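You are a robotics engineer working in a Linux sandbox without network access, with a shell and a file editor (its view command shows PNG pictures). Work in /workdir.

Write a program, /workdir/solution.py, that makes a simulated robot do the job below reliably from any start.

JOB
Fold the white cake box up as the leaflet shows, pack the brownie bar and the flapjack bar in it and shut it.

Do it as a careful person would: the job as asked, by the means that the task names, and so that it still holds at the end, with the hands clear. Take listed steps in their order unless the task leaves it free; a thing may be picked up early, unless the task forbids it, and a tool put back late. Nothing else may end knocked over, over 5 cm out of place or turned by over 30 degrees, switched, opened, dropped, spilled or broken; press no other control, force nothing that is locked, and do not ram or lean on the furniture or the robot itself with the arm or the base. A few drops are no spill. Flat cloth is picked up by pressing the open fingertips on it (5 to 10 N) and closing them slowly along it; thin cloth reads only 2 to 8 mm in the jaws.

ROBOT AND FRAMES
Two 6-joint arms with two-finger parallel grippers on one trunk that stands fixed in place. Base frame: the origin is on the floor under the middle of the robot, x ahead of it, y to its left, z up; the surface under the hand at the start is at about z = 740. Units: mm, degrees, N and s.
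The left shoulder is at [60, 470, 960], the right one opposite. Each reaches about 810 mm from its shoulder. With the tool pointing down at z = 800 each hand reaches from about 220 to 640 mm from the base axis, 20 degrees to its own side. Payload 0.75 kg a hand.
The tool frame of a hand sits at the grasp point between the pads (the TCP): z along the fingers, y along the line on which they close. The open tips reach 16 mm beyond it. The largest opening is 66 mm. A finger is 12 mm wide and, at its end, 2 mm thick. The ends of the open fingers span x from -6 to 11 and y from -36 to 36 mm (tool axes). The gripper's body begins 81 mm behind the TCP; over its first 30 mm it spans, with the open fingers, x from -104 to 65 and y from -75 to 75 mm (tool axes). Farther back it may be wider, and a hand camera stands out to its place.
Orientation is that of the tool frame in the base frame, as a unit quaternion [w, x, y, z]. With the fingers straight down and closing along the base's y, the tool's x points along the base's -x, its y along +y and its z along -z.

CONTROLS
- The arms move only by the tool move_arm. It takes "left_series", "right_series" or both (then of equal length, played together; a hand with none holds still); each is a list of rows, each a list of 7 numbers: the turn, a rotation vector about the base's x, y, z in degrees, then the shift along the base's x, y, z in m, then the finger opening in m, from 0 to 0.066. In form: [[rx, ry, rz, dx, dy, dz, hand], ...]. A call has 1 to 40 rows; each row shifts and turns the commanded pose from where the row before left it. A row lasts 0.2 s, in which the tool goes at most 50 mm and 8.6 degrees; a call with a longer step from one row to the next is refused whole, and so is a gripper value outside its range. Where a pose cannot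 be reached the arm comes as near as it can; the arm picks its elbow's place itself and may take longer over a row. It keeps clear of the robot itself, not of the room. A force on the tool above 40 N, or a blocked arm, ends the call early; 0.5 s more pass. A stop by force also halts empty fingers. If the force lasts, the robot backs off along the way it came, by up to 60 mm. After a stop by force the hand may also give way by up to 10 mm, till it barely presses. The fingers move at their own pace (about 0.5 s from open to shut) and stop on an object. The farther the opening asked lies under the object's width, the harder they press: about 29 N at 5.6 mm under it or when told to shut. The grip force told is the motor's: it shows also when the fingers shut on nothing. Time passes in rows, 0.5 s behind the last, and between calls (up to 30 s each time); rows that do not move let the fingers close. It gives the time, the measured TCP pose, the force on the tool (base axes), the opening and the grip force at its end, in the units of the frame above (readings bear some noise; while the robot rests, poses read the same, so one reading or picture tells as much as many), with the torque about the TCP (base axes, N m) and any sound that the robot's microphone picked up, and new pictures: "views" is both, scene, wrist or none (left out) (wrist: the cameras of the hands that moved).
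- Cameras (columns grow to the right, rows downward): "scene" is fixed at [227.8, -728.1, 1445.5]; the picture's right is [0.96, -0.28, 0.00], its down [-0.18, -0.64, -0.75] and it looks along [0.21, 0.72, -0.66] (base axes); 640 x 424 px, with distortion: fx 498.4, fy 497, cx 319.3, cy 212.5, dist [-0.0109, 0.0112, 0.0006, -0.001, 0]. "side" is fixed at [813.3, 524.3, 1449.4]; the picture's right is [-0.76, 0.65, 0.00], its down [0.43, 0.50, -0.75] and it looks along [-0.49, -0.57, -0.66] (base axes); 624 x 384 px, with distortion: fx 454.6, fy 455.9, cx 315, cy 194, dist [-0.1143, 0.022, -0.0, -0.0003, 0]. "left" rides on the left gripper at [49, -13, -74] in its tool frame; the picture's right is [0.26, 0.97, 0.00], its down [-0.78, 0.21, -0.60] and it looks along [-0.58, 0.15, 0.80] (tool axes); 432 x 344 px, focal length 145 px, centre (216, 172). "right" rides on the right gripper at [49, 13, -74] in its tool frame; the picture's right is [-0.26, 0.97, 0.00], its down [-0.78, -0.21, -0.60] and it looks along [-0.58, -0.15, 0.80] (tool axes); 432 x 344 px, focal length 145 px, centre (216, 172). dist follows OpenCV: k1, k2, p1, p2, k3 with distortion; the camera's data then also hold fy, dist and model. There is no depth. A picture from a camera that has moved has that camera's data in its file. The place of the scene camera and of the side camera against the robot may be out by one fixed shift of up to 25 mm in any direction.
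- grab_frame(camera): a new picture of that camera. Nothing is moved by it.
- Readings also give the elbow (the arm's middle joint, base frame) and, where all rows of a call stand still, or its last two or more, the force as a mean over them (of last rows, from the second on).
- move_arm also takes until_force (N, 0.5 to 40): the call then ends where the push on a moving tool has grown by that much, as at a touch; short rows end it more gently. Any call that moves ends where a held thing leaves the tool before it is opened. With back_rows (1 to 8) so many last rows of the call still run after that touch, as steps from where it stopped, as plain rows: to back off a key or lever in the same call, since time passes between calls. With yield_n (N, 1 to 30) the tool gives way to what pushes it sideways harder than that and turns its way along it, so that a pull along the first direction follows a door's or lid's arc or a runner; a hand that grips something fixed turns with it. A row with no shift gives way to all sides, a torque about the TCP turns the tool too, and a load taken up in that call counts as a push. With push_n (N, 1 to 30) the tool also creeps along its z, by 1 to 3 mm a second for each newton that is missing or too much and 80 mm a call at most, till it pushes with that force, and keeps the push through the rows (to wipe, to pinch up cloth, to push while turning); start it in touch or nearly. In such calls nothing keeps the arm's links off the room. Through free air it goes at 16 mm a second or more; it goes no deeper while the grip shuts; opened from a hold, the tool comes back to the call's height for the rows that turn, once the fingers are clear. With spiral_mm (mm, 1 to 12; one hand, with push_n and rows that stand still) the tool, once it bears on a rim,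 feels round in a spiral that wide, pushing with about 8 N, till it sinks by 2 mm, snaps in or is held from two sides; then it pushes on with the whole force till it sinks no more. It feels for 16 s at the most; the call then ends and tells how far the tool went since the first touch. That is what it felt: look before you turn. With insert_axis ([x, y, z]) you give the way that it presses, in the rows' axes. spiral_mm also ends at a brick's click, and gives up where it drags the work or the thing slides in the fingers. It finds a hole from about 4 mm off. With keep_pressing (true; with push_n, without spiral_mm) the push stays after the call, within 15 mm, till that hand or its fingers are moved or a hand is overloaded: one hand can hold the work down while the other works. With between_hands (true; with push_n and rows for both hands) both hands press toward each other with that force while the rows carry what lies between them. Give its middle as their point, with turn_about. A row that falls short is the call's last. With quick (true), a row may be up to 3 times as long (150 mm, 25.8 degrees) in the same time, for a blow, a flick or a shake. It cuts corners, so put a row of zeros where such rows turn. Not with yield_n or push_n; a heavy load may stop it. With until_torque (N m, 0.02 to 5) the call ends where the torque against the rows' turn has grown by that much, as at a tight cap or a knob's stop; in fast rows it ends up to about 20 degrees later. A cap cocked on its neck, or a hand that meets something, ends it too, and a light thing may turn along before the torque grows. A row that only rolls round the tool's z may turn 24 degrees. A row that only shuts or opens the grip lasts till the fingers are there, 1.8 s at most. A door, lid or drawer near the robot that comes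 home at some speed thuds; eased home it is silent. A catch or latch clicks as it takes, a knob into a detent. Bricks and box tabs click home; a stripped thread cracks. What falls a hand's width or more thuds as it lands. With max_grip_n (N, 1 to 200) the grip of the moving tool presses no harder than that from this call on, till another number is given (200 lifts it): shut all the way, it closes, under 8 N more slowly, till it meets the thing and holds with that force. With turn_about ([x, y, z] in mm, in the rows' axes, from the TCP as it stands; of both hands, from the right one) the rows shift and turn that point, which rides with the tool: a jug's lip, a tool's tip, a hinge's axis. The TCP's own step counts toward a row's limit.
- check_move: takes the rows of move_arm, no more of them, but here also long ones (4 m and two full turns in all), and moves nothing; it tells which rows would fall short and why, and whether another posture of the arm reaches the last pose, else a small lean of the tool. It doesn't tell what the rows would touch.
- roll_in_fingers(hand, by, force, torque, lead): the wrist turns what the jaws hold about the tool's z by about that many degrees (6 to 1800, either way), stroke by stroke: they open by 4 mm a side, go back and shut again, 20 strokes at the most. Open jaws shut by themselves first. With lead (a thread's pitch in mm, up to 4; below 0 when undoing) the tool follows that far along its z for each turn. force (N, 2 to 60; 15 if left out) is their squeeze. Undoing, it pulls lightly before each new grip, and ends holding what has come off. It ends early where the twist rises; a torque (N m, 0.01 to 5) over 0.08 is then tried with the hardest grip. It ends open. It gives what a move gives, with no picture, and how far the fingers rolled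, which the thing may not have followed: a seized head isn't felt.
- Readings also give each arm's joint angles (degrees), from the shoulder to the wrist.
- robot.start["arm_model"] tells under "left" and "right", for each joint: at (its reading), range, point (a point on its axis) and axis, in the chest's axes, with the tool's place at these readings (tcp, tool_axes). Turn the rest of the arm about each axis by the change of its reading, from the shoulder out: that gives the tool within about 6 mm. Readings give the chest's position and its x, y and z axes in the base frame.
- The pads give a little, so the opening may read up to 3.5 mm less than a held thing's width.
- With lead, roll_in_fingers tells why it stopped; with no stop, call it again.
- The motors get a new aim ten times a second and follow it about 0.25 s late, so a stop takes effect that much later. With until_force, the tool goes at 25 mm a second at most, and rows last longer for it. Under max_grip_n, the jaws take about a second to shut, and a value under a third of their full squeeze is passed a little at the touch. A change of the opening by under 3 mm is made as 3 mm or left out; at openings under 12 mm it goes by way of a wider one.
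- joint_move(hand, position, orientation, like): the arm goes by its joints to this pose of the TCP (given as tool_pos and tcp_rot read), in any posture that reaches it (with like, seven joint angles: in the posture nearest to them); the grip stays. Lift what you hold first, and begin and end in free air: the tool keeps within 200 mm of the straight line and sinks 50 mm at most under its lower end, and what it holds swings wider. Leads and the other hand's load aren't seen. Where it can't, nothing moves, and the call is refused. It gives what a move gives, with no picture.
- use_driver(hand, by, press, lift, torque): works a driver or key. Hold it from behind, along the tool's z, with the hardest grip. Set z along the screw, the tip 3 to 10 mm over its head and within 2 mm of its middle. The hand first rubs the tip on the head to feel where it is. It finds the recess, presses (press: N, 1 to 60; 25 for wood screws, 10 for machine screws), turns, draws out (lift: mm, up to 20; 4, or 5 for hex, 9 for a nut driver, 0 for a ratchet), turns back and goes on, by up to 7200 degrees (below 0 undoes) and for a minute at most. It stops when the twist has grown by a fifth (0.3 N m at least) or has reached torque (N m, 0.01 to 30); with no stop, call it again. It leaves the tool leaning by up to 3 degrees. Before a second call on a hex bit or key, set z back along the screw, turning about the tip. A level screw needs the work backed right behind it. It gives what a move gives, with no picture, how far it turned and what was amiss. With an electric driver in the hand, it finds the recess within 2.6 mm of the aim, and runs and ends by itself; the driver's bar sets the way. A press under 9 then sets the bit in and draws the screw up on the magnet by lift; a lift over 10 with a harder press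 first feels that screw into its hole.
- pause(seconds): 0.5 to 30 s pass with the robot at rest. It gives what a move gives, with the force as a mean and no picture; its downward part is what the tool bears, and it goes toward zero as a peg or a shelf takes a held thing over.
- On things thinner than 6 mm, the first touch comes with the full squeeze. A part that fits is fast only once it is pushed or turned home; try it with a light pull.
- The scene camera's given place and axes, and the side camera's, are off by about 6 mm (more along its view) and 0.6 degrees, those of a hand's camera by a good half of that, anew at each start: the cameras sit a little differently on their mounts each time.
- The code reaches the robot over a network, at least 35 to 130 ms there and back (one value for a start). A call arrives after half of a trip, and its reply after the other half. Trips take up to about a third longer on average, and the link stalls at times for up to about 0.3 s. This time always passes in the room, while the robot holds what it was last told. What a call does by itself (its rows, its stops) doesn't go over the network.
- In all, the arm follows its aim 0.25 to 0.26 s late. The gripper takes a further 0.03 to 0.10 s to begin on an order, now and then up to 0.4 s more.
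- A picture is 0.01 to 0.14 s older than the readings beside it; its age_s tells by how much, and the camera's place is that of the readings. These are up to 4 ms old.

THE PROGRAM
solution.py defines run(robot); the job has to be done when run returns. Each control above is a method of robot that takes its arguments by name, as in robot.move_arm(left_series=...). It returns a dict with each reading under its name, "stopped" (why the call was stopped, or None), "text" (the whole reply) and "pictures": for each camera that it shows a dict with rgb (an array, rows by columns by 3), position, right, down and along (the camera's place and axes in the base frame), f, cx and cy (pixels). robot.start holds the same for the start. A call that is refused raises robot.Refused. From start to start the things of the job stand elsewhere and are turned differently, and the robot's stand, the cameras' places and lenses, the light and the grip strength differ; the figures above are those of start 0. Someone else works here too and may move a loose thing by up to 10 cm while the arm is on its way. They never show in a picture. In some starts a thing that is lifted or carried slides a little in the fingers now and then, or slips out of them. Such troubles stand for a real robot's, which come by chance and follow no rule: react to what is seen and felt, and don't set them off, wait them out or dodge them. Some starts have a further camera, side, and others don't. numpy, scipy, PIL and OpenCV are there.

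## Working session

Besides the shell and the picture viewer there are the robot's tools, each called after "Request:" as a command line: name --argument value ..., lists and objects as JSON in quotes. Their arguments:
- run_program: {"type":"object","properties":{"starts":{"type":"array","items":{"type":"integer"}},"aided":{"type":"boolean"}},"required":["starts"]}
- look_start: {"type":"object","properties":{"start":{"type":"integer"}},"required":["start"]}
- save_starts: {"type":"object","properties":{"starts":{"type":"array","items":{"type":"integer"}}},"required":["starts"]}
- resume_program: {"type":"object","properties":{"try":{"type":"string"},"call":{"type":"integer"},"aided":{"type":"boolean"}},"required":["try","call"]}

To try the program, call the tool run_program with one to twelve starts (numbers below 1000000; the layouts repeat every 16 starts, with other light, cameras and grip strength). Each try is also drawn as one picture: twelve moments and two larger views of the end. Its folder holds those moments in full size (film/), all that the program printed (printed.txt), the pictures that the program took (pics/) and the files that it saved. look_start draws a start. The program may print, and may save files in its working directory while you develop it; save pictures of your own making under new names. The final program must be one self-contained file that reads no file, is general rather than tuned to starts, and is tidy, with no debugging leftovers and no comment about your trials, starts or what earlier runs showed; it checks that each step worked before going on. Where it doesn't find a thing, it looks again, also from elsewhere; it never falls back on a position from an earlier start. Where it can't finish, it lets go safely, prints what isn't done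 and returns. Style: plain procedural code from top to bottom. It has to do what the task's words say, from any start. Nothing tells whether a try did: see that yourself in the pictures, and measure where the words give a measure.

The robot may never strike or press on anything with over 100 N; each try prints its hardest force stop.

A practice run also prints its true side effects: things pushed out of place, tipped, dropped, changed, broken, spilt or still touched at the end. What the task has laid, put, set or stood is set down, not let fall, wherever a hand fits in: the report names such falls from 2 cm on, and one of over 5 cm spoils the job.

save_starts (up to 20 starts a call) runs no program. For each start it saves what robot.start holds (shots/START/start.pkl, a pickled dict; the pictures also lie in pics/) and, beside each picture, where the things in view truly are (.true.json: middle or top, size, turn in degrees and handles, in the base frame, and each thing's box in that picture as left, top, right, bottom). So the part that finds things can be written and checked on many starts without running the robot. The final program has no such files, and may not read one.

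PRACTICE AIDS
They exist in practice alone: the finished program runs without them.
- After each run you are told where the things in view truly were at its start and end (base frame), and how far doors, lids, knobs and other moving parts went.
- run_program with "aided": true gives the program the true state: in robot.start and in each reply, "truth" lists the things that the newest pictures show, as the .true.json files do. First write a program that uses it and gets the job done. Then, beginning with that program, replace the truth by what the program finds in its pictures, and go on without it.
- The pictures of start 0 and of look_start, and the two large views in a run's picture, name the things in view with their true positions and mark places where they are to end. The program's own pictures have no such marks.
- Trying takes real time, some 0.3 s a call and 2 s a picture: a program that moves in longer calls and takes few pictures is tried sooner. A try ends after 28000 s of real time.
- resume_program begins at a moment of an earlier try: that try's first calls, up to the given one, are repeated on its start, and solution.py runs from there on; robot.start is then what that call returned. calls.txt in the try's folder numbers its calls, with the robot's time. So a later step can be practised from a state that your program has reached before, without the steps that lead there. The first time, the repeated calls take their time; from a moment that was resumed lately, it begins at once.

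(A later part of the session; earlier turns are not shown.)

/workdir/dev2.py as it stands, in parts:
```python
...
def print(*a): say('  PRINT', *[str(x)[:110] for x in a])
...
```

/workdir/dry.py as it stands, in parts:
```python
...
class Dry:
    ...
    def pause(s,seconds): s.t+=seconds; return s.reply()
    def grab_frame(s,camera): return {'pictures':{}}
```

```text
truly, at the end (base frame, mm): white cake box middle [384.0, 101.0, 741.0], turned -178.0 degrees; brownie bar middle [386.0, 133.0, 752.0], turned 93.0 degrees; white cake box inside top [384.0, 99.0, 743.0], turned -178.0 degrees; flapjack bar middle [390.0, 60.0, 752.0], turned 93.0 degrees; white cake box wall top middle [382.0, 184.0, 795.0], turned to 88.6 degrees (shut 90.0, open 0.0); white cake box front wall middle [381.0, 187.0, 768.0], turned to 89.5 degrees (shut 90.0, open 0.0); white cake box right front ear middle [329.0, 182.0, 768.0], turned to 89.6 degrees (shut 90.0, open 0.0); white cake box inner wall middle [382.0, 181.0, 768.0], turned to 91.9 degrees (shut 90.0, open 0.0); white cake box lid flap middle [382.0, 176.0, 772.0], turned to 86.0 degrees (shut 90.0, open 0.0); white cake box left front ear middle [434.0, 186.0, 768.0], turned to 89.6 degrees (shut 90.0, open 0.0); white cake box lid middle [385.0, 94.0, 794.0], turned to 92.5 degrees (shut 90.0, open 0.0); white cake box right lid wing middle [310.0, 94.0, 774.0], turned to 96.1 degrees (shut 90.0, open 0.0); white cake box right side middle [303.0, 98.0, 768.0], turned to 89.7 degrees (shut 90.0, open 0.0); white cake box left lid wing middle [459.0, 99.0, 774.0], turned to 97.4 degrees (shut 90.0, open 0.0); white cake box left side middle [466.0, 103.0, 768.0], turned to 89.7 degrees (shut 90.0, open 0.0);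 white cake box right back ear middle [335.0, 16.0, 768.0], turned to 89.5 degrees (shut 90.0, open 0.0)
truly, parts that move: white cake box right side turns from 90 (shut) to 0 (open) degrees: -0 at the start, -0 to 152.7 on the way, 89.7 at the end; white cake box back wall turns from 90 (shut) to 0 (open) degrees: -0 at the start, -2.9 to 90.6 on the way, 87.6 at the end; white cake box front wall turns from 90 (shut) to 0 (open) degrees: -0 at the start, -0.1 to 90.6 on the way, 89.5 at the end; white cake box right back ear turns from 90 (shut) to 0 (open) degrees: 0 at the start, -50.9 to 160.3 on the way, 89.5 at the end; white cake box left front ear turns from 90 (shut) to 0 (open) degrees: -0 at the start, -53.4 to 148.7 on the way, 89.6 at the end; white cake box right front ear turns from 90 (shut) to 0 (open) degrees: -0 at the start, -51 to 150.9 on the way, 89.6 at the end; white cake box left side turns from 90 (shut) to 0 (open) degrees: -0 at the start, -0 to 153.4 on the way, 89.7 at the end; white cake box wall top turns from 90 (shut) to 0 (open) degrees: -0 at the start, -0 to 94.8 on the way, 88.6 at the end
Cut short in pack: stopped in row 12 (left hand): the force on the tool passed its limit at 42 N (the readings are from after the stop); the commanded pose is now the measured one
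Cut short in pack: the brownie bar isn't seen
The box is folded, packed and shut.

start 1042: the program ran to its end; ended at 1208 s after 591 calls; force stops 0; side effects: none; picture: runs/175_start1042/film.png
truly, at the start (base frame, mm): white cake box middle [419.0, -128.0, 741.0], turned -157.0 degrees; brownie bar middle [305.0, 115.0, 749.0], turned -108.0 degrees; white cake box inside top [419.0, -130.0, 743.0], turned -157.0 degrees; flapjack bar middle [523.0, 226.0, 749.0], turned -178.0 degrees; white cake box right side middle [319.0, -171.0, 741.0], turned to -0.0 degrees (shut 90.0, open 0.0); white cake box back wall middle [463.0, -232.0, 741.0], turned to -0.0 degrees (shut 90.0, open 0.0); white cake box right back ear middle [364.0, -274.0, 741.0], turned to 0.0 degrees (shut 90.0, open 0.0); white cake box front wall middle [374.0, -24.0, 741.0], turned to -0.0 degrees (shut 90.0, open 0.0); white cake box right front ear middle [275.0, -67.0, 741.0], turned to -0.0 degrees (shut 90.0, open 0.0); white cake box left side middle [518.0, -86.0, 741.0], turned to -0.0 degrees (shut 90.0, open 0.0); white cake box wall top middle [362.0, 3.0, 741.0], turned to -0.0 degrees (shut 90.0, open 0.0); white cake box left back ear middle [562.0, -189.0, 741.0], turned to 0.0 degrees (shut 90.0, open 0.0); white cake box inner wall middle [351.0, 30.0, 741.0], turned to -0.0 degrees (shut 90.0, open 0.0); white cake box left front ear middle [474.0, 18.0, 741.0], turned to -0.0 degrees (shut 90.0, open 0.0); white cake box lid middle [506.0, -332.0, 741.0], turned to 0.0 degrees (shut 90.0, open 0.0); white cake box right lid wing middle [417.0, -373.0, 741.0], turned to 0.0 degrees (shut 90.0, open 0.0)
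truly, at the end (base frame, mm): white cake box middle [394.0, 117.0, 741.0], turned -179.0 degrees; brownie bar middle [394.0, 138.0, 752.0], turned -90.0 degrees; flapjack bar middle [395.0, 73.0, 752.0], turned 91.0 degrees; white cake box wall top middle [393.0, 201.0, 794.0], turned to 91.7 degrees (shut 90.0, open 0.0); white cake box front wall middle [393.0, 204.0, 768.0], turned to 89.5 degrees (shut 90.0, open 0.0); white cake box inner wall middle [393.0, 197.0, 768.0], turned to 88.3 degrees (shut 90.0, open 0.0); white cake box lid flap middle [393.0, 193.0, 772.0], turned to 86.8 degrees (shut 90.0, open 0.0); white cake box left front ear middle [445.0, 201.0, 767.0], turned to 89.6 degrees (shut 90.0, open 0.0); white cake box lid middle [395.0, 110.0, 794.0], turned to 92.2 degrees (shut 90.0, open 0.0); white cake box right lid wing middle [319.0, 113.0, 774.0], turned to 94.5 degrees (shut 90.0, open 0.0); white cake box right side middle [313.0, 116.0, 768.0], turned to 89.8 degrees (shut 90.0, open 0.0); white cake box left lid wing middle [471.0, 114.0, 774.0], turned to 91.6 degrees (shut 90.0, open 0.0); white cake box left side middle [475.0, 118.0, 768.0], turned to 91.4 degrees (shut 90.0, open 0.0); white cake box right back ear middle [343.0, 34.0, 768.0], turned to 91.4 degrees (shut 90.0, open 0.0); white cake box back wall middle [396.0, 29.0, 768.0], turned to 87.8 degrees (shut 90.0, open 0.0); white cake box left back ear middle [447.0, 36.0, 767.0], turned to 92.1 degrees (shut 90.0, open 0.0)
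truly, parts that move: white cake box right side turns from 90 (shut) to 0 (open) degrees: -0 at the start, -0 to 157.4 on the way, 89.8 at the end; white cake box back wall turns from 90 (shut) to 0 (open) degrees: -0 at the start, -1.7 to 90.6 on the way, 87.8 at the end; white cake box right back ear turns from 90 (shut) to 0 (open) degrees: 0 at the start, -67.1 to 159 on the way, 91.4 at the end; white cake box front wall turns from 90 (shut) to 0 (open) degrees: -0 at the start, -0.1 to 90.6 on the way, 89.5 at the end; white cake box right front ear turns from 90 (shut) to 0 (open) degrees: -0 at the start, -67.1 to 151.7 on the way, 89.6 at the end; white cake box left side turns from 90 (shut) to 0 (open) degrees: -0 at the start, -0 to 158.2 on the way, 91.4 at the end; white cake box wall top turns from 90 (shut) to 0 (open) degrees: -0 at the start, -0 to 95 on the way, 91.7 at the end; white cake box left back ear turns from 90 (shut) to 0 (open) degrees: 0 at the start, -69.2 to 160.5 on the way, 92.1 at the end
Cut short in pack: stopped in row 9 (left hand): the held thing left the tool; the commanded pose is now the measured one
The box is folded, packed and shut.

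start 1043: the program ran to its end; ended at 1129 s after 564 calls; force stops 0; side effects: none; picture: runs/175_start1043/film.png
truly, at the start (base frame, mm): white cake box middle [361.0, -89.0, 741.0], turned -163.0 degrees; brownie bar middle [331.0, 212.0, 749.0], turned 78.0 degrees; white cake box inside top [361.0, -90.0, 743.0], turned -163.0 degrees; flapjack bar middle [466.0, 150.0, 749.0], turned 61.0 degrees; white cake box inner wall middle [311.0, 77.0, 741.0], turned to -0.0 degrees (shut 90.0, open 0.0); white cake box wall top middle [320.0, 48.0, 741.0], turned to -0.0 degrees (shut 90.0, open 0.0); white cake box front wall middle [328.0, 20.0, 741.0], turned to -0.0 degrees (shut 90.0, open 0.0); white cake box left front ear middle [432.0, 50.0, 741.0], turned to -0.0 degrees (shut 90.0, open 0.0); white cake box right front ear middle [225.0, -12.0, 741.0], turned to -0.0 degrees (shut 90.0, open 0.0); white cake box right side middle [257.0, -120.0, 741.0], turned to -0.0 degrees (shut 90.0, open 0.0); white cake box back wall middle [393.0, -197.0, 741.0], turned to -0.0 degrees (shut 90.0, open 0.0); white cake box right back ear middle [290.0, -228.0, 741.0], turned to 0.0 degrees (shut 90.0, open 0.0); white cake box left side middle [464.0, -58.0, 741.0], turned to -0.0 degrees (shut 90.0, open 0.0); white cake box left back ear middle [497.0, -166.0, 741.0], turned to 0.0 degrees (shut 90.0, open 0.0); white cake box lid middle [424.0, -301.0, 741.0], turned to 0.0 degrees (shut 90.0, open 0.0); white cake box right lid wing middle [332.0, -332.0, 741.0], turned to 0.0 degrees (shut 90.0, open 0.0)
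truly, at the end (base frame, mm): white cake box middle [401.0, 111.0, 741.0], turned 180.0 degrees; brownie bar middle [397.0, 132.0, 752.0], turned 90.0 degrees; white cake box inside top [401.0, 110.0, 743.0], turned 180.0 degrees; flapjack bar middle [399.0, 72.0, 752.0], turned 90.0 degrees; white cake box wall top middle [401.0, 195.0, 795.0], turned to 89.4 degrees (shut 90.0, open 0.0); white cake box right front ear middle [349.0, 195.0, 768.0], turned to 89.6 degrees (shut 90.0, open 0.0); white cake box front wall middle [401.0, 198.0, 768.0], turned to 89.5 degrees (shut 90.0, open 0.0); white cake box lid flap middle [401.0, 187.0, 774.0], turned to 88.0 degrees (shut 90.0, open 0.0); white cake box inner wall middle [401.0, 191.0, 768.0], turned to 89.8 degrees (shut 90.0, open 0.0); white cake box left front ear middle [453.0, 195.0, 768.0], turned to 89.6 degrees (shut 90.0, open 0.0); white cake box lid middle [401.0, 104.0, 795.0], turned to 91.8 degrees (shut 90.0, open 0.0); white cake box right lid wing middle [325.0, 108.0, 774.0], turned to 94.3 degrees (shut 90.0, open 0.0); white cake box right side middle [319.0, 111.0, 768.0], turned to 89.9 degrees (shut 90.0, open 0.0); white cake box left lid wing middle [475.0, 108.0, 775.0], turned to 98.4 degrees (shut 90.0, open 0.0); white cake box left side middle [482.0, 111.0, 768.0], turned to 90.3 degrees (shut 90.0, open 0.0); white cake box right back ear middle [348.0, 29.0, 768.0], turned to 92.2 degrees (shut 90.0, open 0.0)
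truly, parts that move: white cake box inner wall turns from 90 (shut) to 0 (open) degrees: -0 at the start, -0 to 134.7 on the way, 89.8 at the end; white cake box wall top turns from 90 (shut) to 0 (open) degrees: -0 at the start, -0.1 to 94.1 on the way, 89.4 at the end; white cake box front wall turns from 90 (shut) to 0 (open) degrees: -0 at the start, -0.1 to 90.6 on the way, 89.5 at the end; white cake box left front ear turns from 90 (shut) to 0 (open) degrees: -0 at the start, -68.7 to 150.1 on the way, 89.6 at the end; white cake box right front ear turns from 90 (shut) to 0 (open) degrees: -0 at the start, -60.9 to 148.1 on the way, 89.6 at the end; white cake box right side turns from 90 (shut) to 0 (open) degrees: -0 at the start, -0 to 155.5 on the way, 89.9 at the end; white cake box back wall turns from 90 (shut) to 0 (open) degrees: -0 at the start, -1.3 to 90.6 on the way, 87.8 at the end; white cake box right back ear turns from 90 (shut) to 0 (open) degrees: 0 at the start, -60.8 to 156.8 on the way, 92.2 at the end
The box is folded, packed and shut.

start 1044: the program ran to its end; ended at 1173 s after 565 calls; force stops 0; side effects: none; picture: runs/175_start1044/film.png
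truly, at the start (base frame, mm): white cake box middle [449.0, -41.0, 741.0], turned 150.0 degrees; brownie bar middle [270.0, 239.0, 749.0], turned -120.0 degrees; white cake box inside top [448.0, -42.0, 743.0], turned 150.0 degrees; flapjack bar middle [476.0, 199.0, 749.0], turned 111.0 degrees; white cake box right back ear middle [300.0, -84.0, 741.0], turned to 0.0 degrees (shut 90.0, open 0.0); white cake box right side middle [356.0, 13.0, 741.0], turned to -0.0 degrees (shut 90.0, open 0.0); white cake box right lid wing middle [253.0, -187.0, 741.0], turned to 0.0 degrees (shut 90.0, open 0.0); white cake box back wall middle [393.0, -139.0, 741.0], turned to -0.0 degrees (shut 90.0, open 0.0); white cake box inner wall middle [535.0, 109.0, 741.0], turned to -0.0 degrees (shut 90.0, open 0.0); white cake box right front ear middle [412.0, 111.0, 741.0], turned to -0.0 degrees (shut 90.0, open 0.0); white cake box lid middle [339.0, -233.0, 741.0], turned to 0.0 degrees (shut 90.0, open 0.0); white cake box wall top middle [521.0, 83.0, 741.0], turned to -0.0 degrees (shut 90.0, open 0.0); white cake box front wall middle [506.0, 58.0, 741.0], turned to -0.0 degrees (shut 90.0, open 0.0); white cake box left back ear middle [487.0, -192.0, 741.0], turned to 0.0 degrees (shut 90.0, open 0.0); white cake box lid flap middle [288.0, -322.0, 741.0], turned to 0.0 degrees (shut 90.0, open 0.0); white cake box left lid wing middle [422.0, -284.0, 741.0], turned to 0.0 degrees (shut 90.0, open 0.0)
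truly, at the end (base frame, mm): white cake box middle [401.0, 102.0, 741.0], turned 179.0 degrees; brownie bar middle [402.0, 122.0, 752.0], turned -92.0 degrees; flapjack bar middle [404.0, 57.0, 752.0], turned 89.0 degrees; white cake box wall top middle [403.0, 185.0, 794.0], turned to 92.4 degrees (shut 90.0, open 0.0); white cake box right front ear middle [351.0, 186.0, 768.0], turned to 89.6 degrees (shut 90.0, open 0.0); white cake box front wall middle [403.0, 189.0, 768.0], turned to 89.5 degrees (shut 90.0, open 0.0); white cake box inner wall middle [403.0, 182.0, 768.0], turned to 86.9 degrees (shut 90.0, open 0.0); white cake box lid flap middle [403.0, 177.0, 773.0], turned to 87.7 degrees (shut 90.0, open 0.0); white cake box left front ear middle [455.0, 184.0, 767.0], turned to 89.6 degrees (shut 90.0, open 0.0); white cake box lid middle [401.0, 95.0, 795.0], turned to 92.0 degrees (shut 90.0, open 0.0); white cake box right lid wing middle [327.0, 100.0, 774.0], turned to 96.3 degrees (shut 90.0, open 0.0); white cake box right side middle [320.0, 104.0, 768.0], turned to 89.8 degrees (shut 90.0, open 0.0); white cake box left lid wing middle [476.0, 97.0, 774.0], turned to 96.9 degrees (shut 90.0, open 0.0); white cake box left side middle [482.0, 100.0, 768.0], turned to 91.2 degrees (shut 90.0, open 0.0); white cake box right back ear middle [347.0, 21.0, 768.0], turned to 92.4 degrees (shut 90.0, open 0.0); white cake box back wall middle [399.0, 14.0, 768.0], turned to 87.9 degrees (shut 90.0, open 0.0)
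truly, parts that move: white cake box right back ear turns from 90 (shut) to 0 (open) degrees: 0 at the start, -53.6 to 157.4 on the way, 92.4 at the end; white cake box right side turns from 90 (shut) to 0 (open) degrees: -0 at the start, -0 to 153.4 on the way, 89.8 at the end; white cake box right lid wing turns from 90 (shut) to 0 (open) degrees: 0 at the start, 0 to 161.8 on the way, 96.3 at the end; white cake box back wall turns from 90 (shut) to 0 (open) degrees: -0 at the start, -1.7 to 90.6 on the way, 87.9 at the end; white cake box inner wall turns from 90 (shut) to 0 (open) degrees: -0 at the start, -0 to 109.5 on the way, 86.9 at the end; white cake box right front ear turns from 90 (shut) to 0 (open) degrees: -0 at the start, -53.7 to 149.4 on the way, 89.6 at the end; white cake box lid turns from 90 (shut) to 0 (open) degrees: 0 at the start, -0.6 to 92 on the way, 92 at the end; white cake box wall top turns from 90 (shut) to 0 (open) degrees: -0 at the start, -0 to 95 on the way, 92.4 at the end
The box is folded, packed and shut.

start 1045: the program ran to its end; ended at 1136 s after 565 calls; force stops 0; side effects: none; picture: runs/175_start1045/film.png
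truly, at the start (base frame, mm): white cake box middle [410.0, -110.0, 741.0], turned -175.0 degrees; brownie bar middle [314.0, 229.0, 749.0], turned 164.0 degrees; white cake box inside top [410.0, -112.0, 743.0], turned -175.0 degrees; flapjack bar middle [477.0, 254.0, 749.0], turned 139.0 degrees; white cake box right side middle [302.0, -120.0, 741.0], turned to -0.0 degrees (shut 90.0, open 0.0); white cake box right front ear middle [292.0, -7.0, 741.0], turned to -0.0 degrees (shut 90.0, open 0.0); white cake box front wall middle [400.0, 2.0, 741.0], turned to -0.0 degrees (shut 90.0, open 0.0); white cake box wall top middle [397.0, 32.0, 741.0], turned to -0.0 degrees (shut 90.0, open 0.0); white cake box inner wall middle [395.0, 62.0, 741.0], turned to -0.0 degrees (shut 90.0, open 0.0); white cake box right back ear middle [311.0, -232.0, 741.0], turned to 0.0 degrees (shut 90.0, open 0.0); white cake box back wall middle [419.0, -223.0, 741.0], turned to -0.0 degrees (shut 90.0, open 0.0); white cake box left side middle [517.0, -101.0, 741.0], turned to -0.0 degrees (shut 90.0, open 0.0); white cake box left front ear middle [508.0, 11.0, 741.0], turned to -0.0 degrees (shut 90.0, open 0.0); white cake box left back ear middle [527.0, -213.0, 741.0], turned to 0.0 degrees (shut 90.0, open 0.0); white cake box right lid wing middle [331.0, -343.0, 741.0], turned to 0.0 degrees (shut 90.0, open 0.0); leaflet middle [680.0, -38.0, 873.0], turned -82.0 degrees
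truly, at the end (base frame, mm): white cake box middle [387.0, 104.0, 741.0], turned 179.0 degrees; brownie bar middle [387.0, 121.0, 752.0], turned 89.0 degrees; white cake box inside top [387.0, 102.0, 743.0], turned 179.0 degrees; flapjack bar middle [386.0, 60.0, 752.0], turned 89.0 degrees; white cake box wall top middle [389.0, 187.0, 794.0], turned to 91.2 degrees (shut 90.0, open 0.0); white cake box right front ear middle [337.0, 189.0, 768.0], turned to 89.6 degrees (shut 90.0, open 0.0); white cake box front wall middle [389.0, 191.0, 768.0], turned to 89.5 degrees (shut 90.0, open 0.0); white cake box inner wall middle [389.0, 184.0, 768.0], turned to 89.3 degrees (shut 90.0, open 0.0); white cake box lid flap middle [389.0, 180.0, 770.0], turned to 85.2 degrees (shut 90.0, open 0.0); white cake box left front ear middle [441.0, 186.0, 767.0], turned to 89.6 degrees (shut 90.0, open 0.0); white cake box lid middle [387.0, 97.0, 793.0], turned to 93.3 degrees (shut 90.0, open 0.0); white cake box right side middle [306.0, 106.0, 768.0], turned to 89.8 degrees (shut 90.0, open 0.0); white cake box right lid wing middle [312.0, 102.0, 772.0], turned to 94.7 degrees (shut 90.0, open 0.0); white cake box left lid wing middle [462.0, 98.0, 772.0], turned to 94.4 degrees (shut 90.0, open 0.0); white cake box left side middle [468.0, 102.0, 768.0], turned to 91.4 degrees (shut 90.0, open 0.0); white cake box right back ear middle [333.0, 22.0, 768.0], turned to 89.5 degrees (shut 90.0, open 0.0)
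truly, parts that move: white cake box right side turns from 90 (shut) to 0 (open) degrees: -0 at the start, -0 to 154.8 on the way, 89.8 at the end; white cake box right front ear turns from 90 (shut) to 0 (open) degrees: -0 at the start, -58.5 to 147 on the way, 89.6 at the end; white cake box front wall turns from 90 (shut) to 0 (open) degrees: -0 at the start, -0.1 to 90.6 on the way, 89.5 at the end; white cake box wall top turns from 90 (shut) to 0 (open) degrees: -0 at the start, -0.1 to 94.5 on the way, 91.2 at the end; white cake box inner wall turns from 90 (shut) to 0 (open) degrees: -0 at the start, -0 to 124.7 on the way, 89.3 at the end; white cake box right back ear turns from 90 (shut) to 0 (open) degrees: 0 at the start, -58.4 to 158.3 on the way, 89.5 at the end; white cake box back wall turns from 90 (shut) to 0 (open) degrees: -0 at the start, -1.8 to 90.6 on the way, 87.7 at the end; white cake box left side turns from 90 (shut) to 0 (open) degrees: -0 at the start, -0 to 158.8 on the way, 91.4 at the end
The box is folded, packed and shut.

start 1046: the program ran to its end; ended at 1236 s after 593 calls; force stops 0; side effects: none; picture: runs/175_start1046/film.png
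truly, at the start (base frame, mm): white cake box middle [420.0, -283.0, 741.0], turned 141.0 degrees; brownie bar middle [363.0, 2.0, 749.0], turned -87.0 degrees; white cake box inside top [419.0, -285.0, 743.0], turned 141.0 degrees; flapjack bar middle [526.0, -28.0, 749.0], turned 71.0 degrees; leaflet middle [505.0, -550.0, 873.0], turned -132.0 degrees; white cake box left back ear middle [434.0, -439.0, 741.0], turned to 0.0 degrees (shut 90.0, open 0.0); white cake box back wall middle [349.0, -372.0, 741.0], turned to -0.0 degrees (shut 90.0, open 0.0); white cake box left side middle [504.0, -351.0, 741.0], turned to -0.0 degrees (shut 90.0, open 0.0); white cake box left lid wing middle [355.0, -520.0, 741.0], turned to 0.0 degrees (shut 90.0, open 0.0); white cake box lid middle [281.0, -456.0, 741.0], turned to 0.0 degrees (shut 90.0, open 0.0); white cake box right back ear middle [265.0, -304.0, 741.0], turned to 0.0 degrees (shut 90.0, open 0.0); white cake box right side middle [335.0, -216.0, 741.0], turned to -0.0 degrees (shut 90.0, open 0.0); white cake box right lid wing middle [203.0, -398.0, 741.0], turned to 0.0 degrees (shut 90.0, open 0.0); white cake box left front ear middle [574.0, -263.0, 741.0], turned to -0.0 degrees (shut 90.0, open 0.0); white cake box front wall middle [491.0, -195.0, 741.0], turned to -0.0 degrees (shut 90.0, open 0.0); white cake box right front ear middle [406.0, -128.0, 741.0], turned to -0.0 degrees (shut 90.0, open 0.0)
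truly, at the end (base frame, mm): white cake box middle [402.0, 93.0, 741.0], turned 178.0 degrees; brownie bar middle [404.0, 116.0, 752.0], turned -91.0 degrees; white cake box inside top [402.0, 92.0, 743.0], turned 178.0 degrees; flapjack bar middle [402.0, 52.0, 752.0], turned 90.0 degrees; white cake box wall top middle [405.0, 177.0, 794.0], turned to 92.6 degrees (shut 90.0, open 0.0); white cake box right front ear middle [353.0, 178.0, 767.0], turned to 89.6 degrees (shut 90.0, open 0.0); white cake box front wall middle [405.0, 180.0, 768.0], turned to 89.5 degrees (shut 90.0, open 0.0); white cake box inner wall middle [404.0, 173.0, 768.0], turned to 86.6 degrees (shut 90.0, open 0.0); white cake box lid flap middle [404.0, 169.0, 773.0], turned to 87.7 degrees (shut 90.0, open 0.0); white cake box left front ear middle [456.0, 175.0, 767.0], turned to 89.6 degrees (shut 90.0, open 0.0); leaflet middle [505.0, -550.0, 873.0], turned -132.0 degrees; white cake box lid middle [402.0, 86.0, 795.0], turned to 92.1 degrees (shut 90.0, open 0.0); white cake box right lid wing middle [327.0, 92.0, 774.0], turned to 95.0 degrees (shut 90.0, open 0.0); white cake box right side middle [321.0, 95.0, 768.0], turned to 91.2 degrees (shut 90.0, open 0.0); white cake box left lid wing middle [477.0, 88.0, 774.0], turned to 94.9 degrees (shut 90.0, open 0.0); white cake box left side middle [483.0, 91.0, 768.0], turned to 91.3 degrees (shut 90.0, open 0.0)
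truly, parts that move: white cake box left back ear turns from 90 (shut) to 0 (open) degrees: 0 at the start, -72.7 to 159.3 on the way, 92.9 at the end; white cake box back wall turns from 90 (shut) to 0 (open) degrees: -0 at the start, -1.4 to 90.6 on the way, 87.8 at the end; white cake box left side turns from 90 (shut) to 0 (open) degrees: -0 at the start, -0 to 159.2 on the way, 91.3 at the end; white cake box left lid wing turns from 90 (shut) to 0 (open) degrees: 0 at the start, 0 to 160 on the way, 94.9 at the end; white cake box lid turns from 90 (shut) to 0 (open) degrees: 0 at the start, -0.5 to 92.1 on the way, 92.1 at the end; white cake box right back ear turns from 90 (shut) to 0 (open) degrees: 0 at the start, -57.3 to 156.3 on the way, 90.4 at the end; white cake box right side turns from 90 (shut) to 0 (open) degrees: -0 at the start, -0 to 154.5 on the way, 91.2 at the end; white cake box right lid wing turns from 90 (shut) to 0 (open) degrees: 0 at the start, 0 to 159.6 on the way, 95 at the end
The box is folded, packed and shut.

start 1047: the program ran to its end; ended at 1150 s after 569 calls; force stops 0; side effects: none; picture: runs/175_start1047/film.png
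truly, at the start (base frame, mm): white cake box middle [342.0, -123.0, 741.0], turned -152.0 degrees; brownie bar middle [281.0, 207.0, 749.0], turned -78.0 degrees; white cake box inside top [343.0, -125.0, 743.0], turned -152.0 degrees; flapjack bar middle [452.0, 204.0, 749.0], turned 167.0 degrees; white cake box right side middle [246.0, -173.0, 741.0], turned to -0.0 degrees (shut 90.0, open 0.0); white cake box back wall middle [394.0, -223.0, 741.0], turned to -0.0 degrees (shut 90.0, open 0.0); white cake box right back ear middle [298.0, -273.0, 741.0], turned to 0.0 degrees (shut 90.0, open 0.0); white cake box inner wall middle [262.0, 30.0, 741.0], turned to -0.0 degrees (shut 90.0, open 0.0); white cake box left front ear middle [386.0, 27.0, 741.0], turned to -0.0 degrees (shut 90.0, open 0.0); white cake box front wall middle [289.0, -23.0, 741.0], turned to -0.0 degrees (shut 90.0, open 0.0); white cake box wall top middle [276.0, 4.0, 741.0], turned to -0.0 degrees (shut 90.0, open 0.0); white cake box left side middle [438.0, -73.0, 741.0], turned to -0.0 degrees (shut 90.0, open 0.0); white cake box right front ear middle [194.0, -73.0, 741.0], turned to -0.0 degrees (shut 90.0, open 0.0); white cake box left back ear middle [490.0, -173.0, 741.0], turned to 0.0 degrees (shut 90.0, open 0.0); white cake box lid middle [444.0, -319.0, 741.0], turned to 0.0 degrees (shut 90.0, open 0.0); white cake box right lid wing middle [359.0, -367.0, 741.0], turned to 0.0 degrees (shut 90.0, open 0.0)
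truly, at the end (base frame, mm): white cake box middle [389.0, 112.0, 741.0], turned -179.0 degrees; brownie bar middle [390.0, 134.0, 752.0], turned -89.0 degrees; white cake box inside top [389.0, 111.0, 743.0], turned -179.0 degrees; flapjack bar middle [392.0, 74.0, 752.0], turned 91.0 degrees; white cake box wall top middle [388.0, 196.0, 794.0], turned to 93.6 degrees (shut 90.0, open 0.0); white cake box right front ear middle [336.0, 195.0, 768.0], turned to 89.6 degrees (shut 90.0, open 0.0); white cake box front wall middle [388.0, 199.0, 768.0], turned to 89.5 degrees (shut 90.0, open 0.0); white cake box inner wall middle [388.0, 192.0, 768.0], turned to 86.5 degrees (shut 90.0, open 0.0); white cake box lid flap middle [388.0, 188.0, 772.0], turned to 86.5 degrees (shut 90.0, open 0.0); white cake box left front ear middle [439.0, 197.0, 767.0], turned to 89.6 degrees (shut 90.0, open 0.0); white cake box lid middle [389.0, 105.0, 794.0], turned to 92.4 degrees (shut 90.0, open 0.0); white cake box right lid wing middle [314.0, 107.0, 774.0], turned to 94.8 degrees (shut 90.0, open 0.0); white cake box right side middle [308.0, 111.0, 768.0], turned to 89.9 degrees (shut 90.0, open 0.0); white cake box left lid wing middle [464.0, 110.0, 774.0], turned to 97.2 degrees (shut 90.0, open 0.0); white cake box left side middle [470.0, 114.0, 768.0], turned to 91.4 degrees (shut 90.0, open 0.0); white cake box right back ear middle [338.0, 29.0, 768.0], turned to 91.0 degrees (shut 90.0, open 0.0)
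truly, parts that move: white cake box right side turns from 90 (shut) to 0 (open) degrees: -0 at the start, -0 to 154.3 on the way, 89.9 at the end; white cake box back wall turns from 90 (shut) to 0 (open) degrees: -0 at the start, -1.6 to 90.6 on the way, 87.7 at the end; white cake box right back ear turns from 90 (shut) to 0 (open) degrees: 0 at the start, -56.9 to 156.5 on the way, 91 at the end; white cake box inner wall turns from 90 (shut) to 0 (open) degrees: -0 at the start, -0 to 113.6 on the way, 86.5 at the end; white cake box left front ear turns from 90 (shut) to 0 (open) degrees: -0 at the start, -68.7 to 150.4 on the way, 89.6 at the end; white cake box front wall turns from 90 (shut) to 0 (open) degrees: -0 at the start, -0.1 to 90.5 on the way, 89.5 at the end; white cake box wall top turns from 90 (shut) to 0 (open) degrees: -0 at the start, -0 to 96.9 on the way, 93.6 at the end; white cake box left side turns from 90 (shut) to 0 (open) degrees: -0 at the start, -0 to 158 on the way, 91.4 at the end
The box is folded, packed and shut.
```

```bash
cd /workdir; cmp solution.py final_175.py && echo same; python3 endview.py 175; for s in 1040 1041 1042; do echo == $s; cat runs/175_start$s/printed.txt; grep -n -i "stop\|left the" runs/175_start$s/calls.txt | head; ls runs/175_start$s; done
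```

```text
same
== 1040
Cut short in lift_flap: stopped in row 4 (left hand): the held thing left the tool; the commanded pose is now the measured one
The box is folded, packed and shut.
calls.txt
film
film.png
pics
printed.txt
solution.py
== 1041
Cut short in pack: stopped in row 12 (left hand): the force on the tool passed its limit at 42 N (the readings are from after the stop); the commanded pose is now the measured one
Cut short in pack: the brownie bar isn't seen
The box is folded, packed and shut.
calls.txt
film
film.png
pics
printed.txt
solution.py
== 1042
Cut short in pack: stopped in row 9 (left hand): the held thing left the tool; the commanded pose is now the measured one
The box is folded, packed and shut.
calls.txt
film
film.png
pics
printed.txt
solution.py
```

View /workdir/v/end.png

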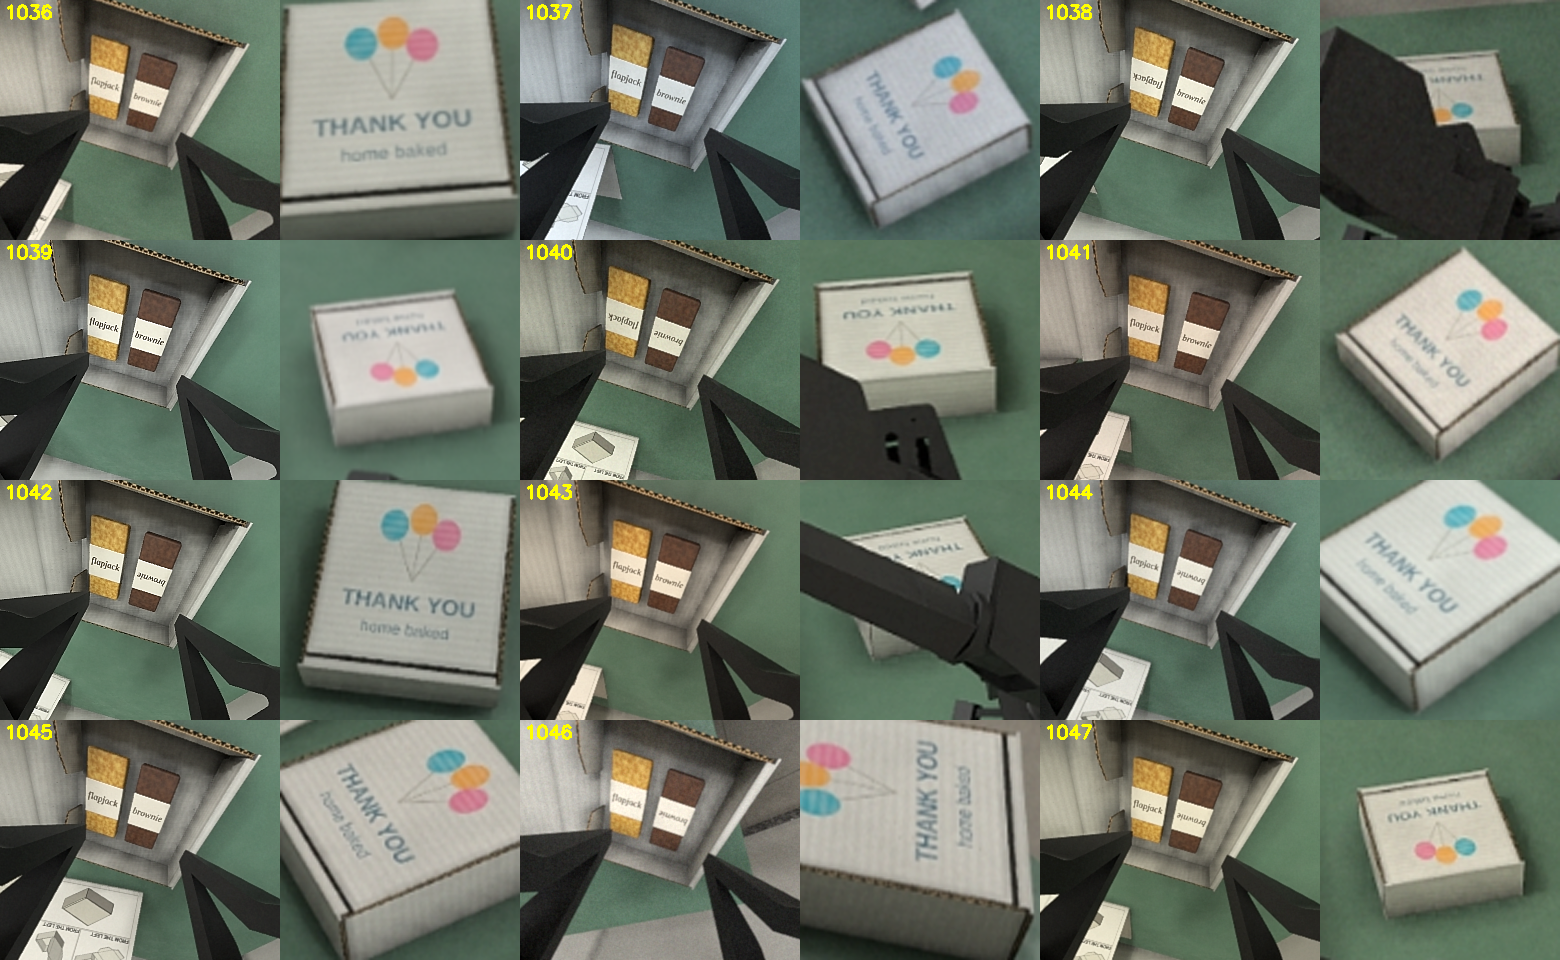

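```bash
cd /workdir; cat mont.py; for s in 1041 1042; do echo == $s; ls runs/175_start$s/pics | grep png | sort -n | awk -F_ '$1>=470' | sed 's/.png//' | tr '\n' ' '; echo; done; sed -n '490,620p' runs/175_start1041/calls.txt | awk '{printf "%s:%s:%s ", $1,$2,substr($4,1,4)}'
```

```text
import sys,cv2,numpy as np
# mont.py out cols scale files...
out,cols,sc=sys.argv[1],int(sys.argv[2]),float(sys.argv[3])
ims=[]
for f in sys.argv[4:]:
    crop=None
    if '@' in f: f,c=f.split('@'); crop=list(map(int,c.split(',')))
    im=cv2.imread(f)
    if crop: im=im[crop[1]:crop[3],crop[0]:crop[2]]
    im=(255*(im/255.)**0.7).astype('u1')
    im=cv2.resize(im,None,fx=sc,fy=sc,interpolation=cv2.INTER_CUBIC if sc>1 else cv2.INTER_AREA)
    cv2.putText(im,f.split('/')[-1][:-4],(3,12),0,0.42,(0,255,255),1); ims.append(im)
h=max(i.shape[0] for i in ims); w=max(i.shape[1] for i in ims)
M=np.zeros((h*((len(ims)+cols-1)//cols),w*cols,3),'u1')
for k,i in enumerate(ims): M[k//cols*h:k//cols*h+i.shape[0],k%cols*w:k%cols*w+i.shape[1]]=i
cv2.imwrite(out,M)
== 1041
470_left 471_right 479_scene 480_left 481_right 482_scene 483_left 484_right 492_scene 493_left 494_right 495_scene 496_left 497_right 505_scene 506_left 507_right 511_scene 512_left 513_right 517_scene 518_left 519_right 533_scene 534_left 535_right 536_left 536_right 536_scene 537_scene 538_left 539_right 540_left 543_left 559_scene 560_left 561_right 563_scene 564_left 565_right 567_scene 568_left 569_right 577_scene 578_left 579_right 580_left 580_right 580_scene 581_scene 582_left 583_right 584_left 587_left 593_left 594_left 594_right 594_scene 595_scene 596_left 597_right 598_left 599_left 600_left 601_left 602_left 611_scene 612_left 613_right 615_scene 616_left 617_right 619_scene 620_left 621_right 631_scene 632_left 633_right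 634_left 634_right 634_scene 635_scene 636_left 637_right 638_left 641_left 653_left 654_left 654_right 654_scene 655_scene 656_left 657_right 660_left 668_left 670_scene 671_left 672_right 674_scene 675_left 676_right 706_scene 707_left 708_right 
== 1042
471_scene 472_left 473_right 474_scene 475_left 476_right 484_scene 485_left 486_right 487_scene 488_left 489_right 497_scene 498_left 499_right 503_scene 504_left 505_right 509_scene 510_left 511_right 525_scene 526_left 527_right 528_left 528_right 528_scene 529_scene 530_left 531_right 532_left 535_left 548_scene 549_left 550_right 551_left 551_right 551_scene 552_scene 553_left 554_right 557_left 565_left 566_left 566_right 566_scene 567_scene 568_left 569_right 570_left 573_left 585_left 587_scene 588_left 589_right 591_scene 592_left 593_right 622_scene 623_left 624_right 
490:965.0:move 491:966.9:move 492:969.3:move 493:972.7:move 494:976.2:move 495:983.8:paus 496:987.7:move 497:988.9:move 498:991.0:move 499:995.0:move 500:995.1:grab 501:995.1:grab 502:995.2:grab 503:997.1:move 504:997.2:grab 505:997.3:grab 506:997.3:grab 507:1000.1:move 508:1001.3:move 509:1004.1:move 510:1005.1:move 511:1006.1:move 512:1007.5:move 513:1010.0:move 514:1014.2:move 515:1015.1:move 516:1016.1:move 517:1018.9:move 518:1020.3:move 519:1021.4:move 520:1023.8:move 521:1027.4:move 522:1028.7:move 523:1029.7:move 524:1032.0:move 525:1033.6:move 526:1033.7:grab 527:1033.7:grab 528:1033.8:grab 529:1035.8:move 530:1035.8:grab 531:1035.9:grab 532:1036.0:grab 533:1040.8:move 534:1040.8:grab 535:1040.9:grab 536:1040.9:grab 537:1042.0:move 538:1043.8:move 539:1046.5:move 540:1049.1:move 541:1050.2:move 542:1052.0:move 543:1055.6:move 544:1055.6:grab 545:1055.7:grab 546:1055.8:grab 547:1057.2:move 548:1057.3:grab 549:1057.3:grab 550:1057.4:grab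 551:1060.8:move 552:1062.0:move 553:1064.0:move 554:1064.9:move 555:1066.0:move 556:1067.3:move 557:1073.1:move 558:1074.0:move 559:1076.2:move 560:1078.8:move 561:1082.4:move 562:1082.5:grab 563:1082.5:grab 564:1082.6:grab 565:1085.8:move 566:1088.0:move 567:1090.5:move 568:1093.5:move 569:1096.7:move 570:1098.1:move 571:1099.1:move 572:1101.5:move 573:1105.0:move 574:1106.4:move 575:1107.4:move 576:1109.9:move 577:1111.5:move 578:1111.5:grab 579:1111.6:grab 580:1111.7:grab 581:1113.7:move 582:1113.7:grab 583:1113.8:grab 584:1113.8:grab 585:1117.8:move 586:1117.8:grab 587:1117.9:grab 588:1118.0:grab 589:1119.0:move 590:1120.8:move 591:1123.3:move 592:1125.3:move 593:1126.3:move 594:1127.2:move 595:1128.4:move 596:1130.2:move 597:1133.8:move 598:1133.8:grab 599:1133.9:grab 600:1133.9:grab 601:1135.2:move 602:1135.3:grab 603:1135.4:grab 604:1135.4:grab 605:1138.8:move 606:1140.0:move 607:1142.0:move 608:1143.0:move 609:1144.0:move 610:1144.9:move 611:1145.9:move 612:1147.2:move 613:1150.5:move 614:1153.3:move 615:1154.2:move 616:1155.3:move 617:1158.2:move 618:1159.4:move 619:1161.6:move 620:1163.5:move 
```

```bash
cd /workdir; P=runs/175_start1041/pics; python3 mont.py v/a.png 5 0.75 $P/{543,560,564,578,580,584,587,593,594,598,599,600,601,602,612,620,634,638,641,653}_left.png; python3 mont.py v/b.png 3 0.8 $P/{536,559,580,594,611,634}_scene.png; P=runs/175_start1042/pics; python3 mont.py v/c.png 4 0.8 $P/{528,532,535,549,551,557,565,570}_left.png
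```

```text
(no output)
```

View /workdir/v/a.png

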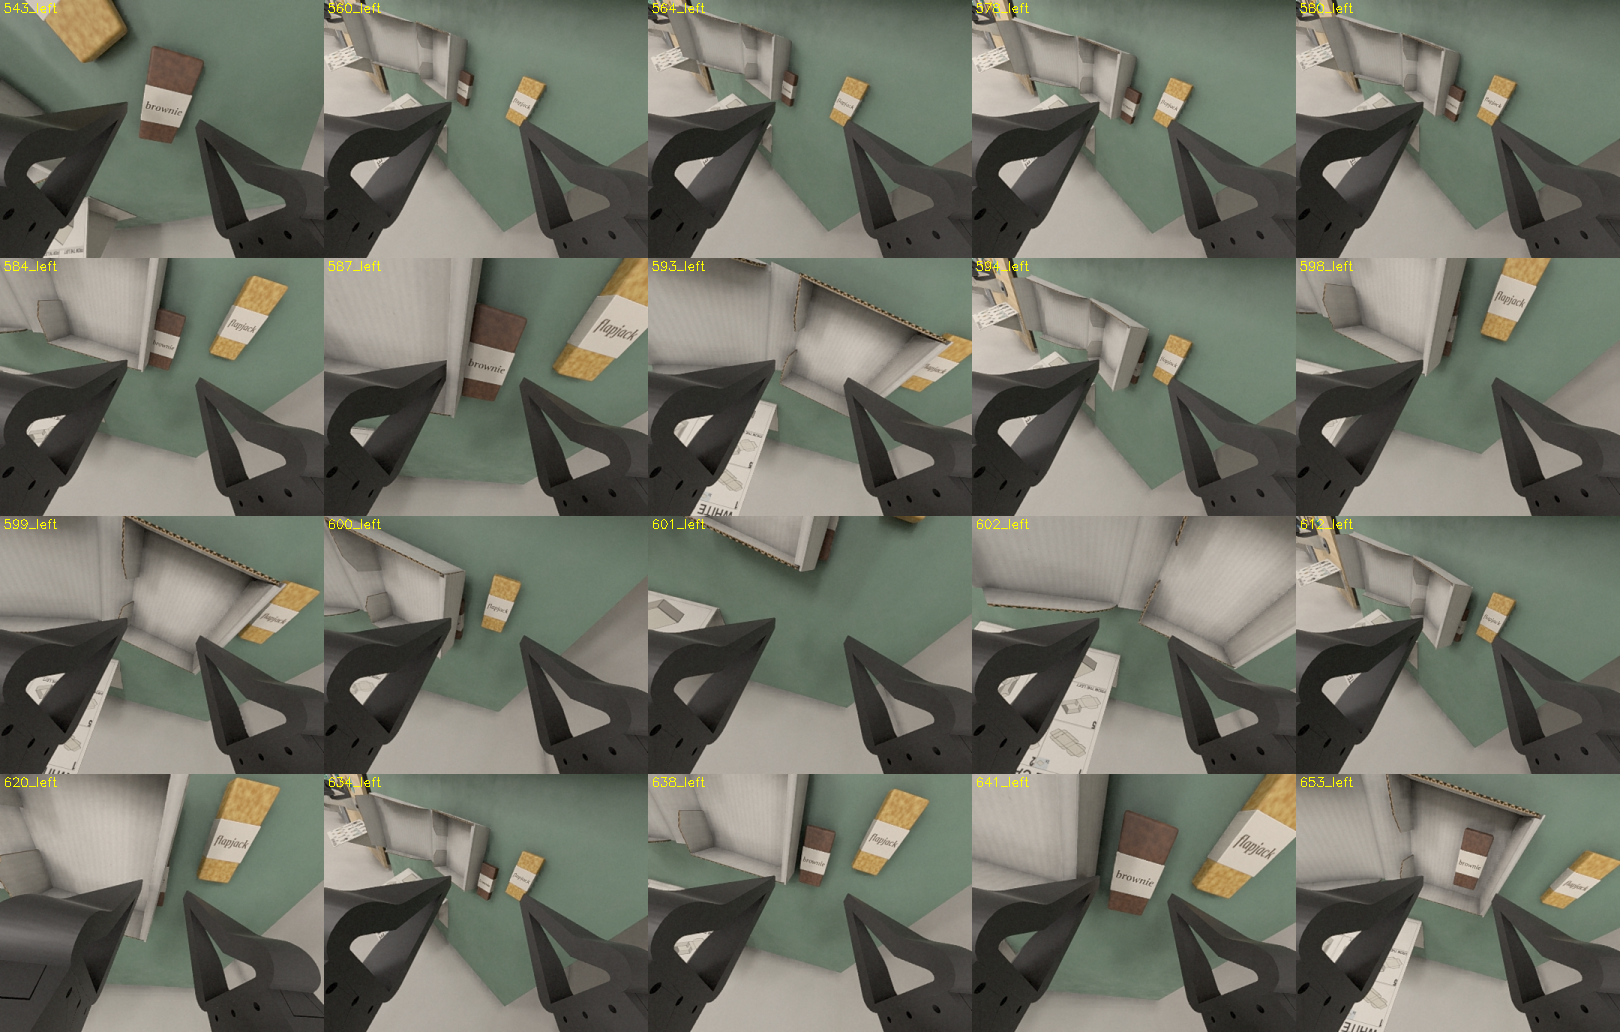

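View /workdir/v/b.png

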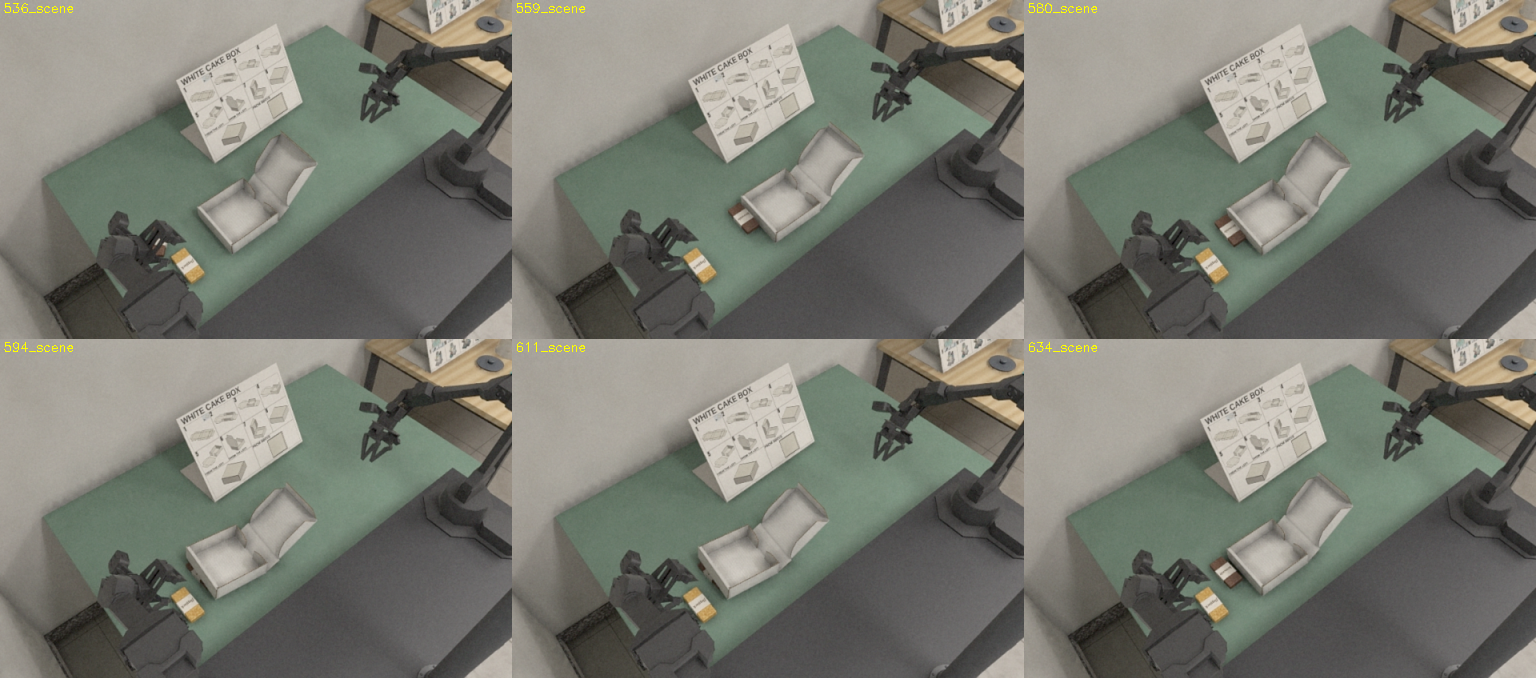

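View /workdir/v/c.png

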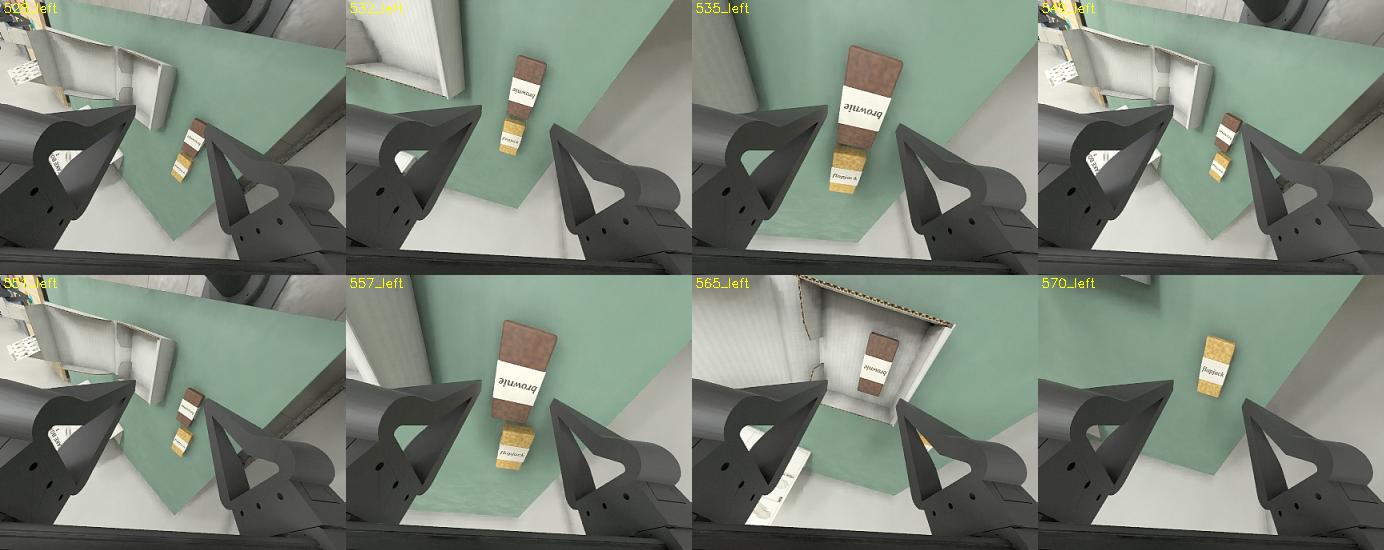

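```bash
cd /workdir; cat > solution.py <<'E'
def run(robot):
    r = robot.pause(seconds=0.5)
    print({k: r[k] for k in r if k.startswith('left') and 'joint' not in k and 'elbow' not in k})
    for c in ('scene', 'left'):
        t = robot.grab_frame(camera=c)['truth']
        t = t['things'] if isinstance(t, dict) else t
        print(c, [(a['name'], a.get('centre'), a.get('yaw'), a.get('tilt')) for a in t if a['name'] in ('white cake box', 'brownie bar', 'flapjack bar')])
E
```

```text
(no output)
```

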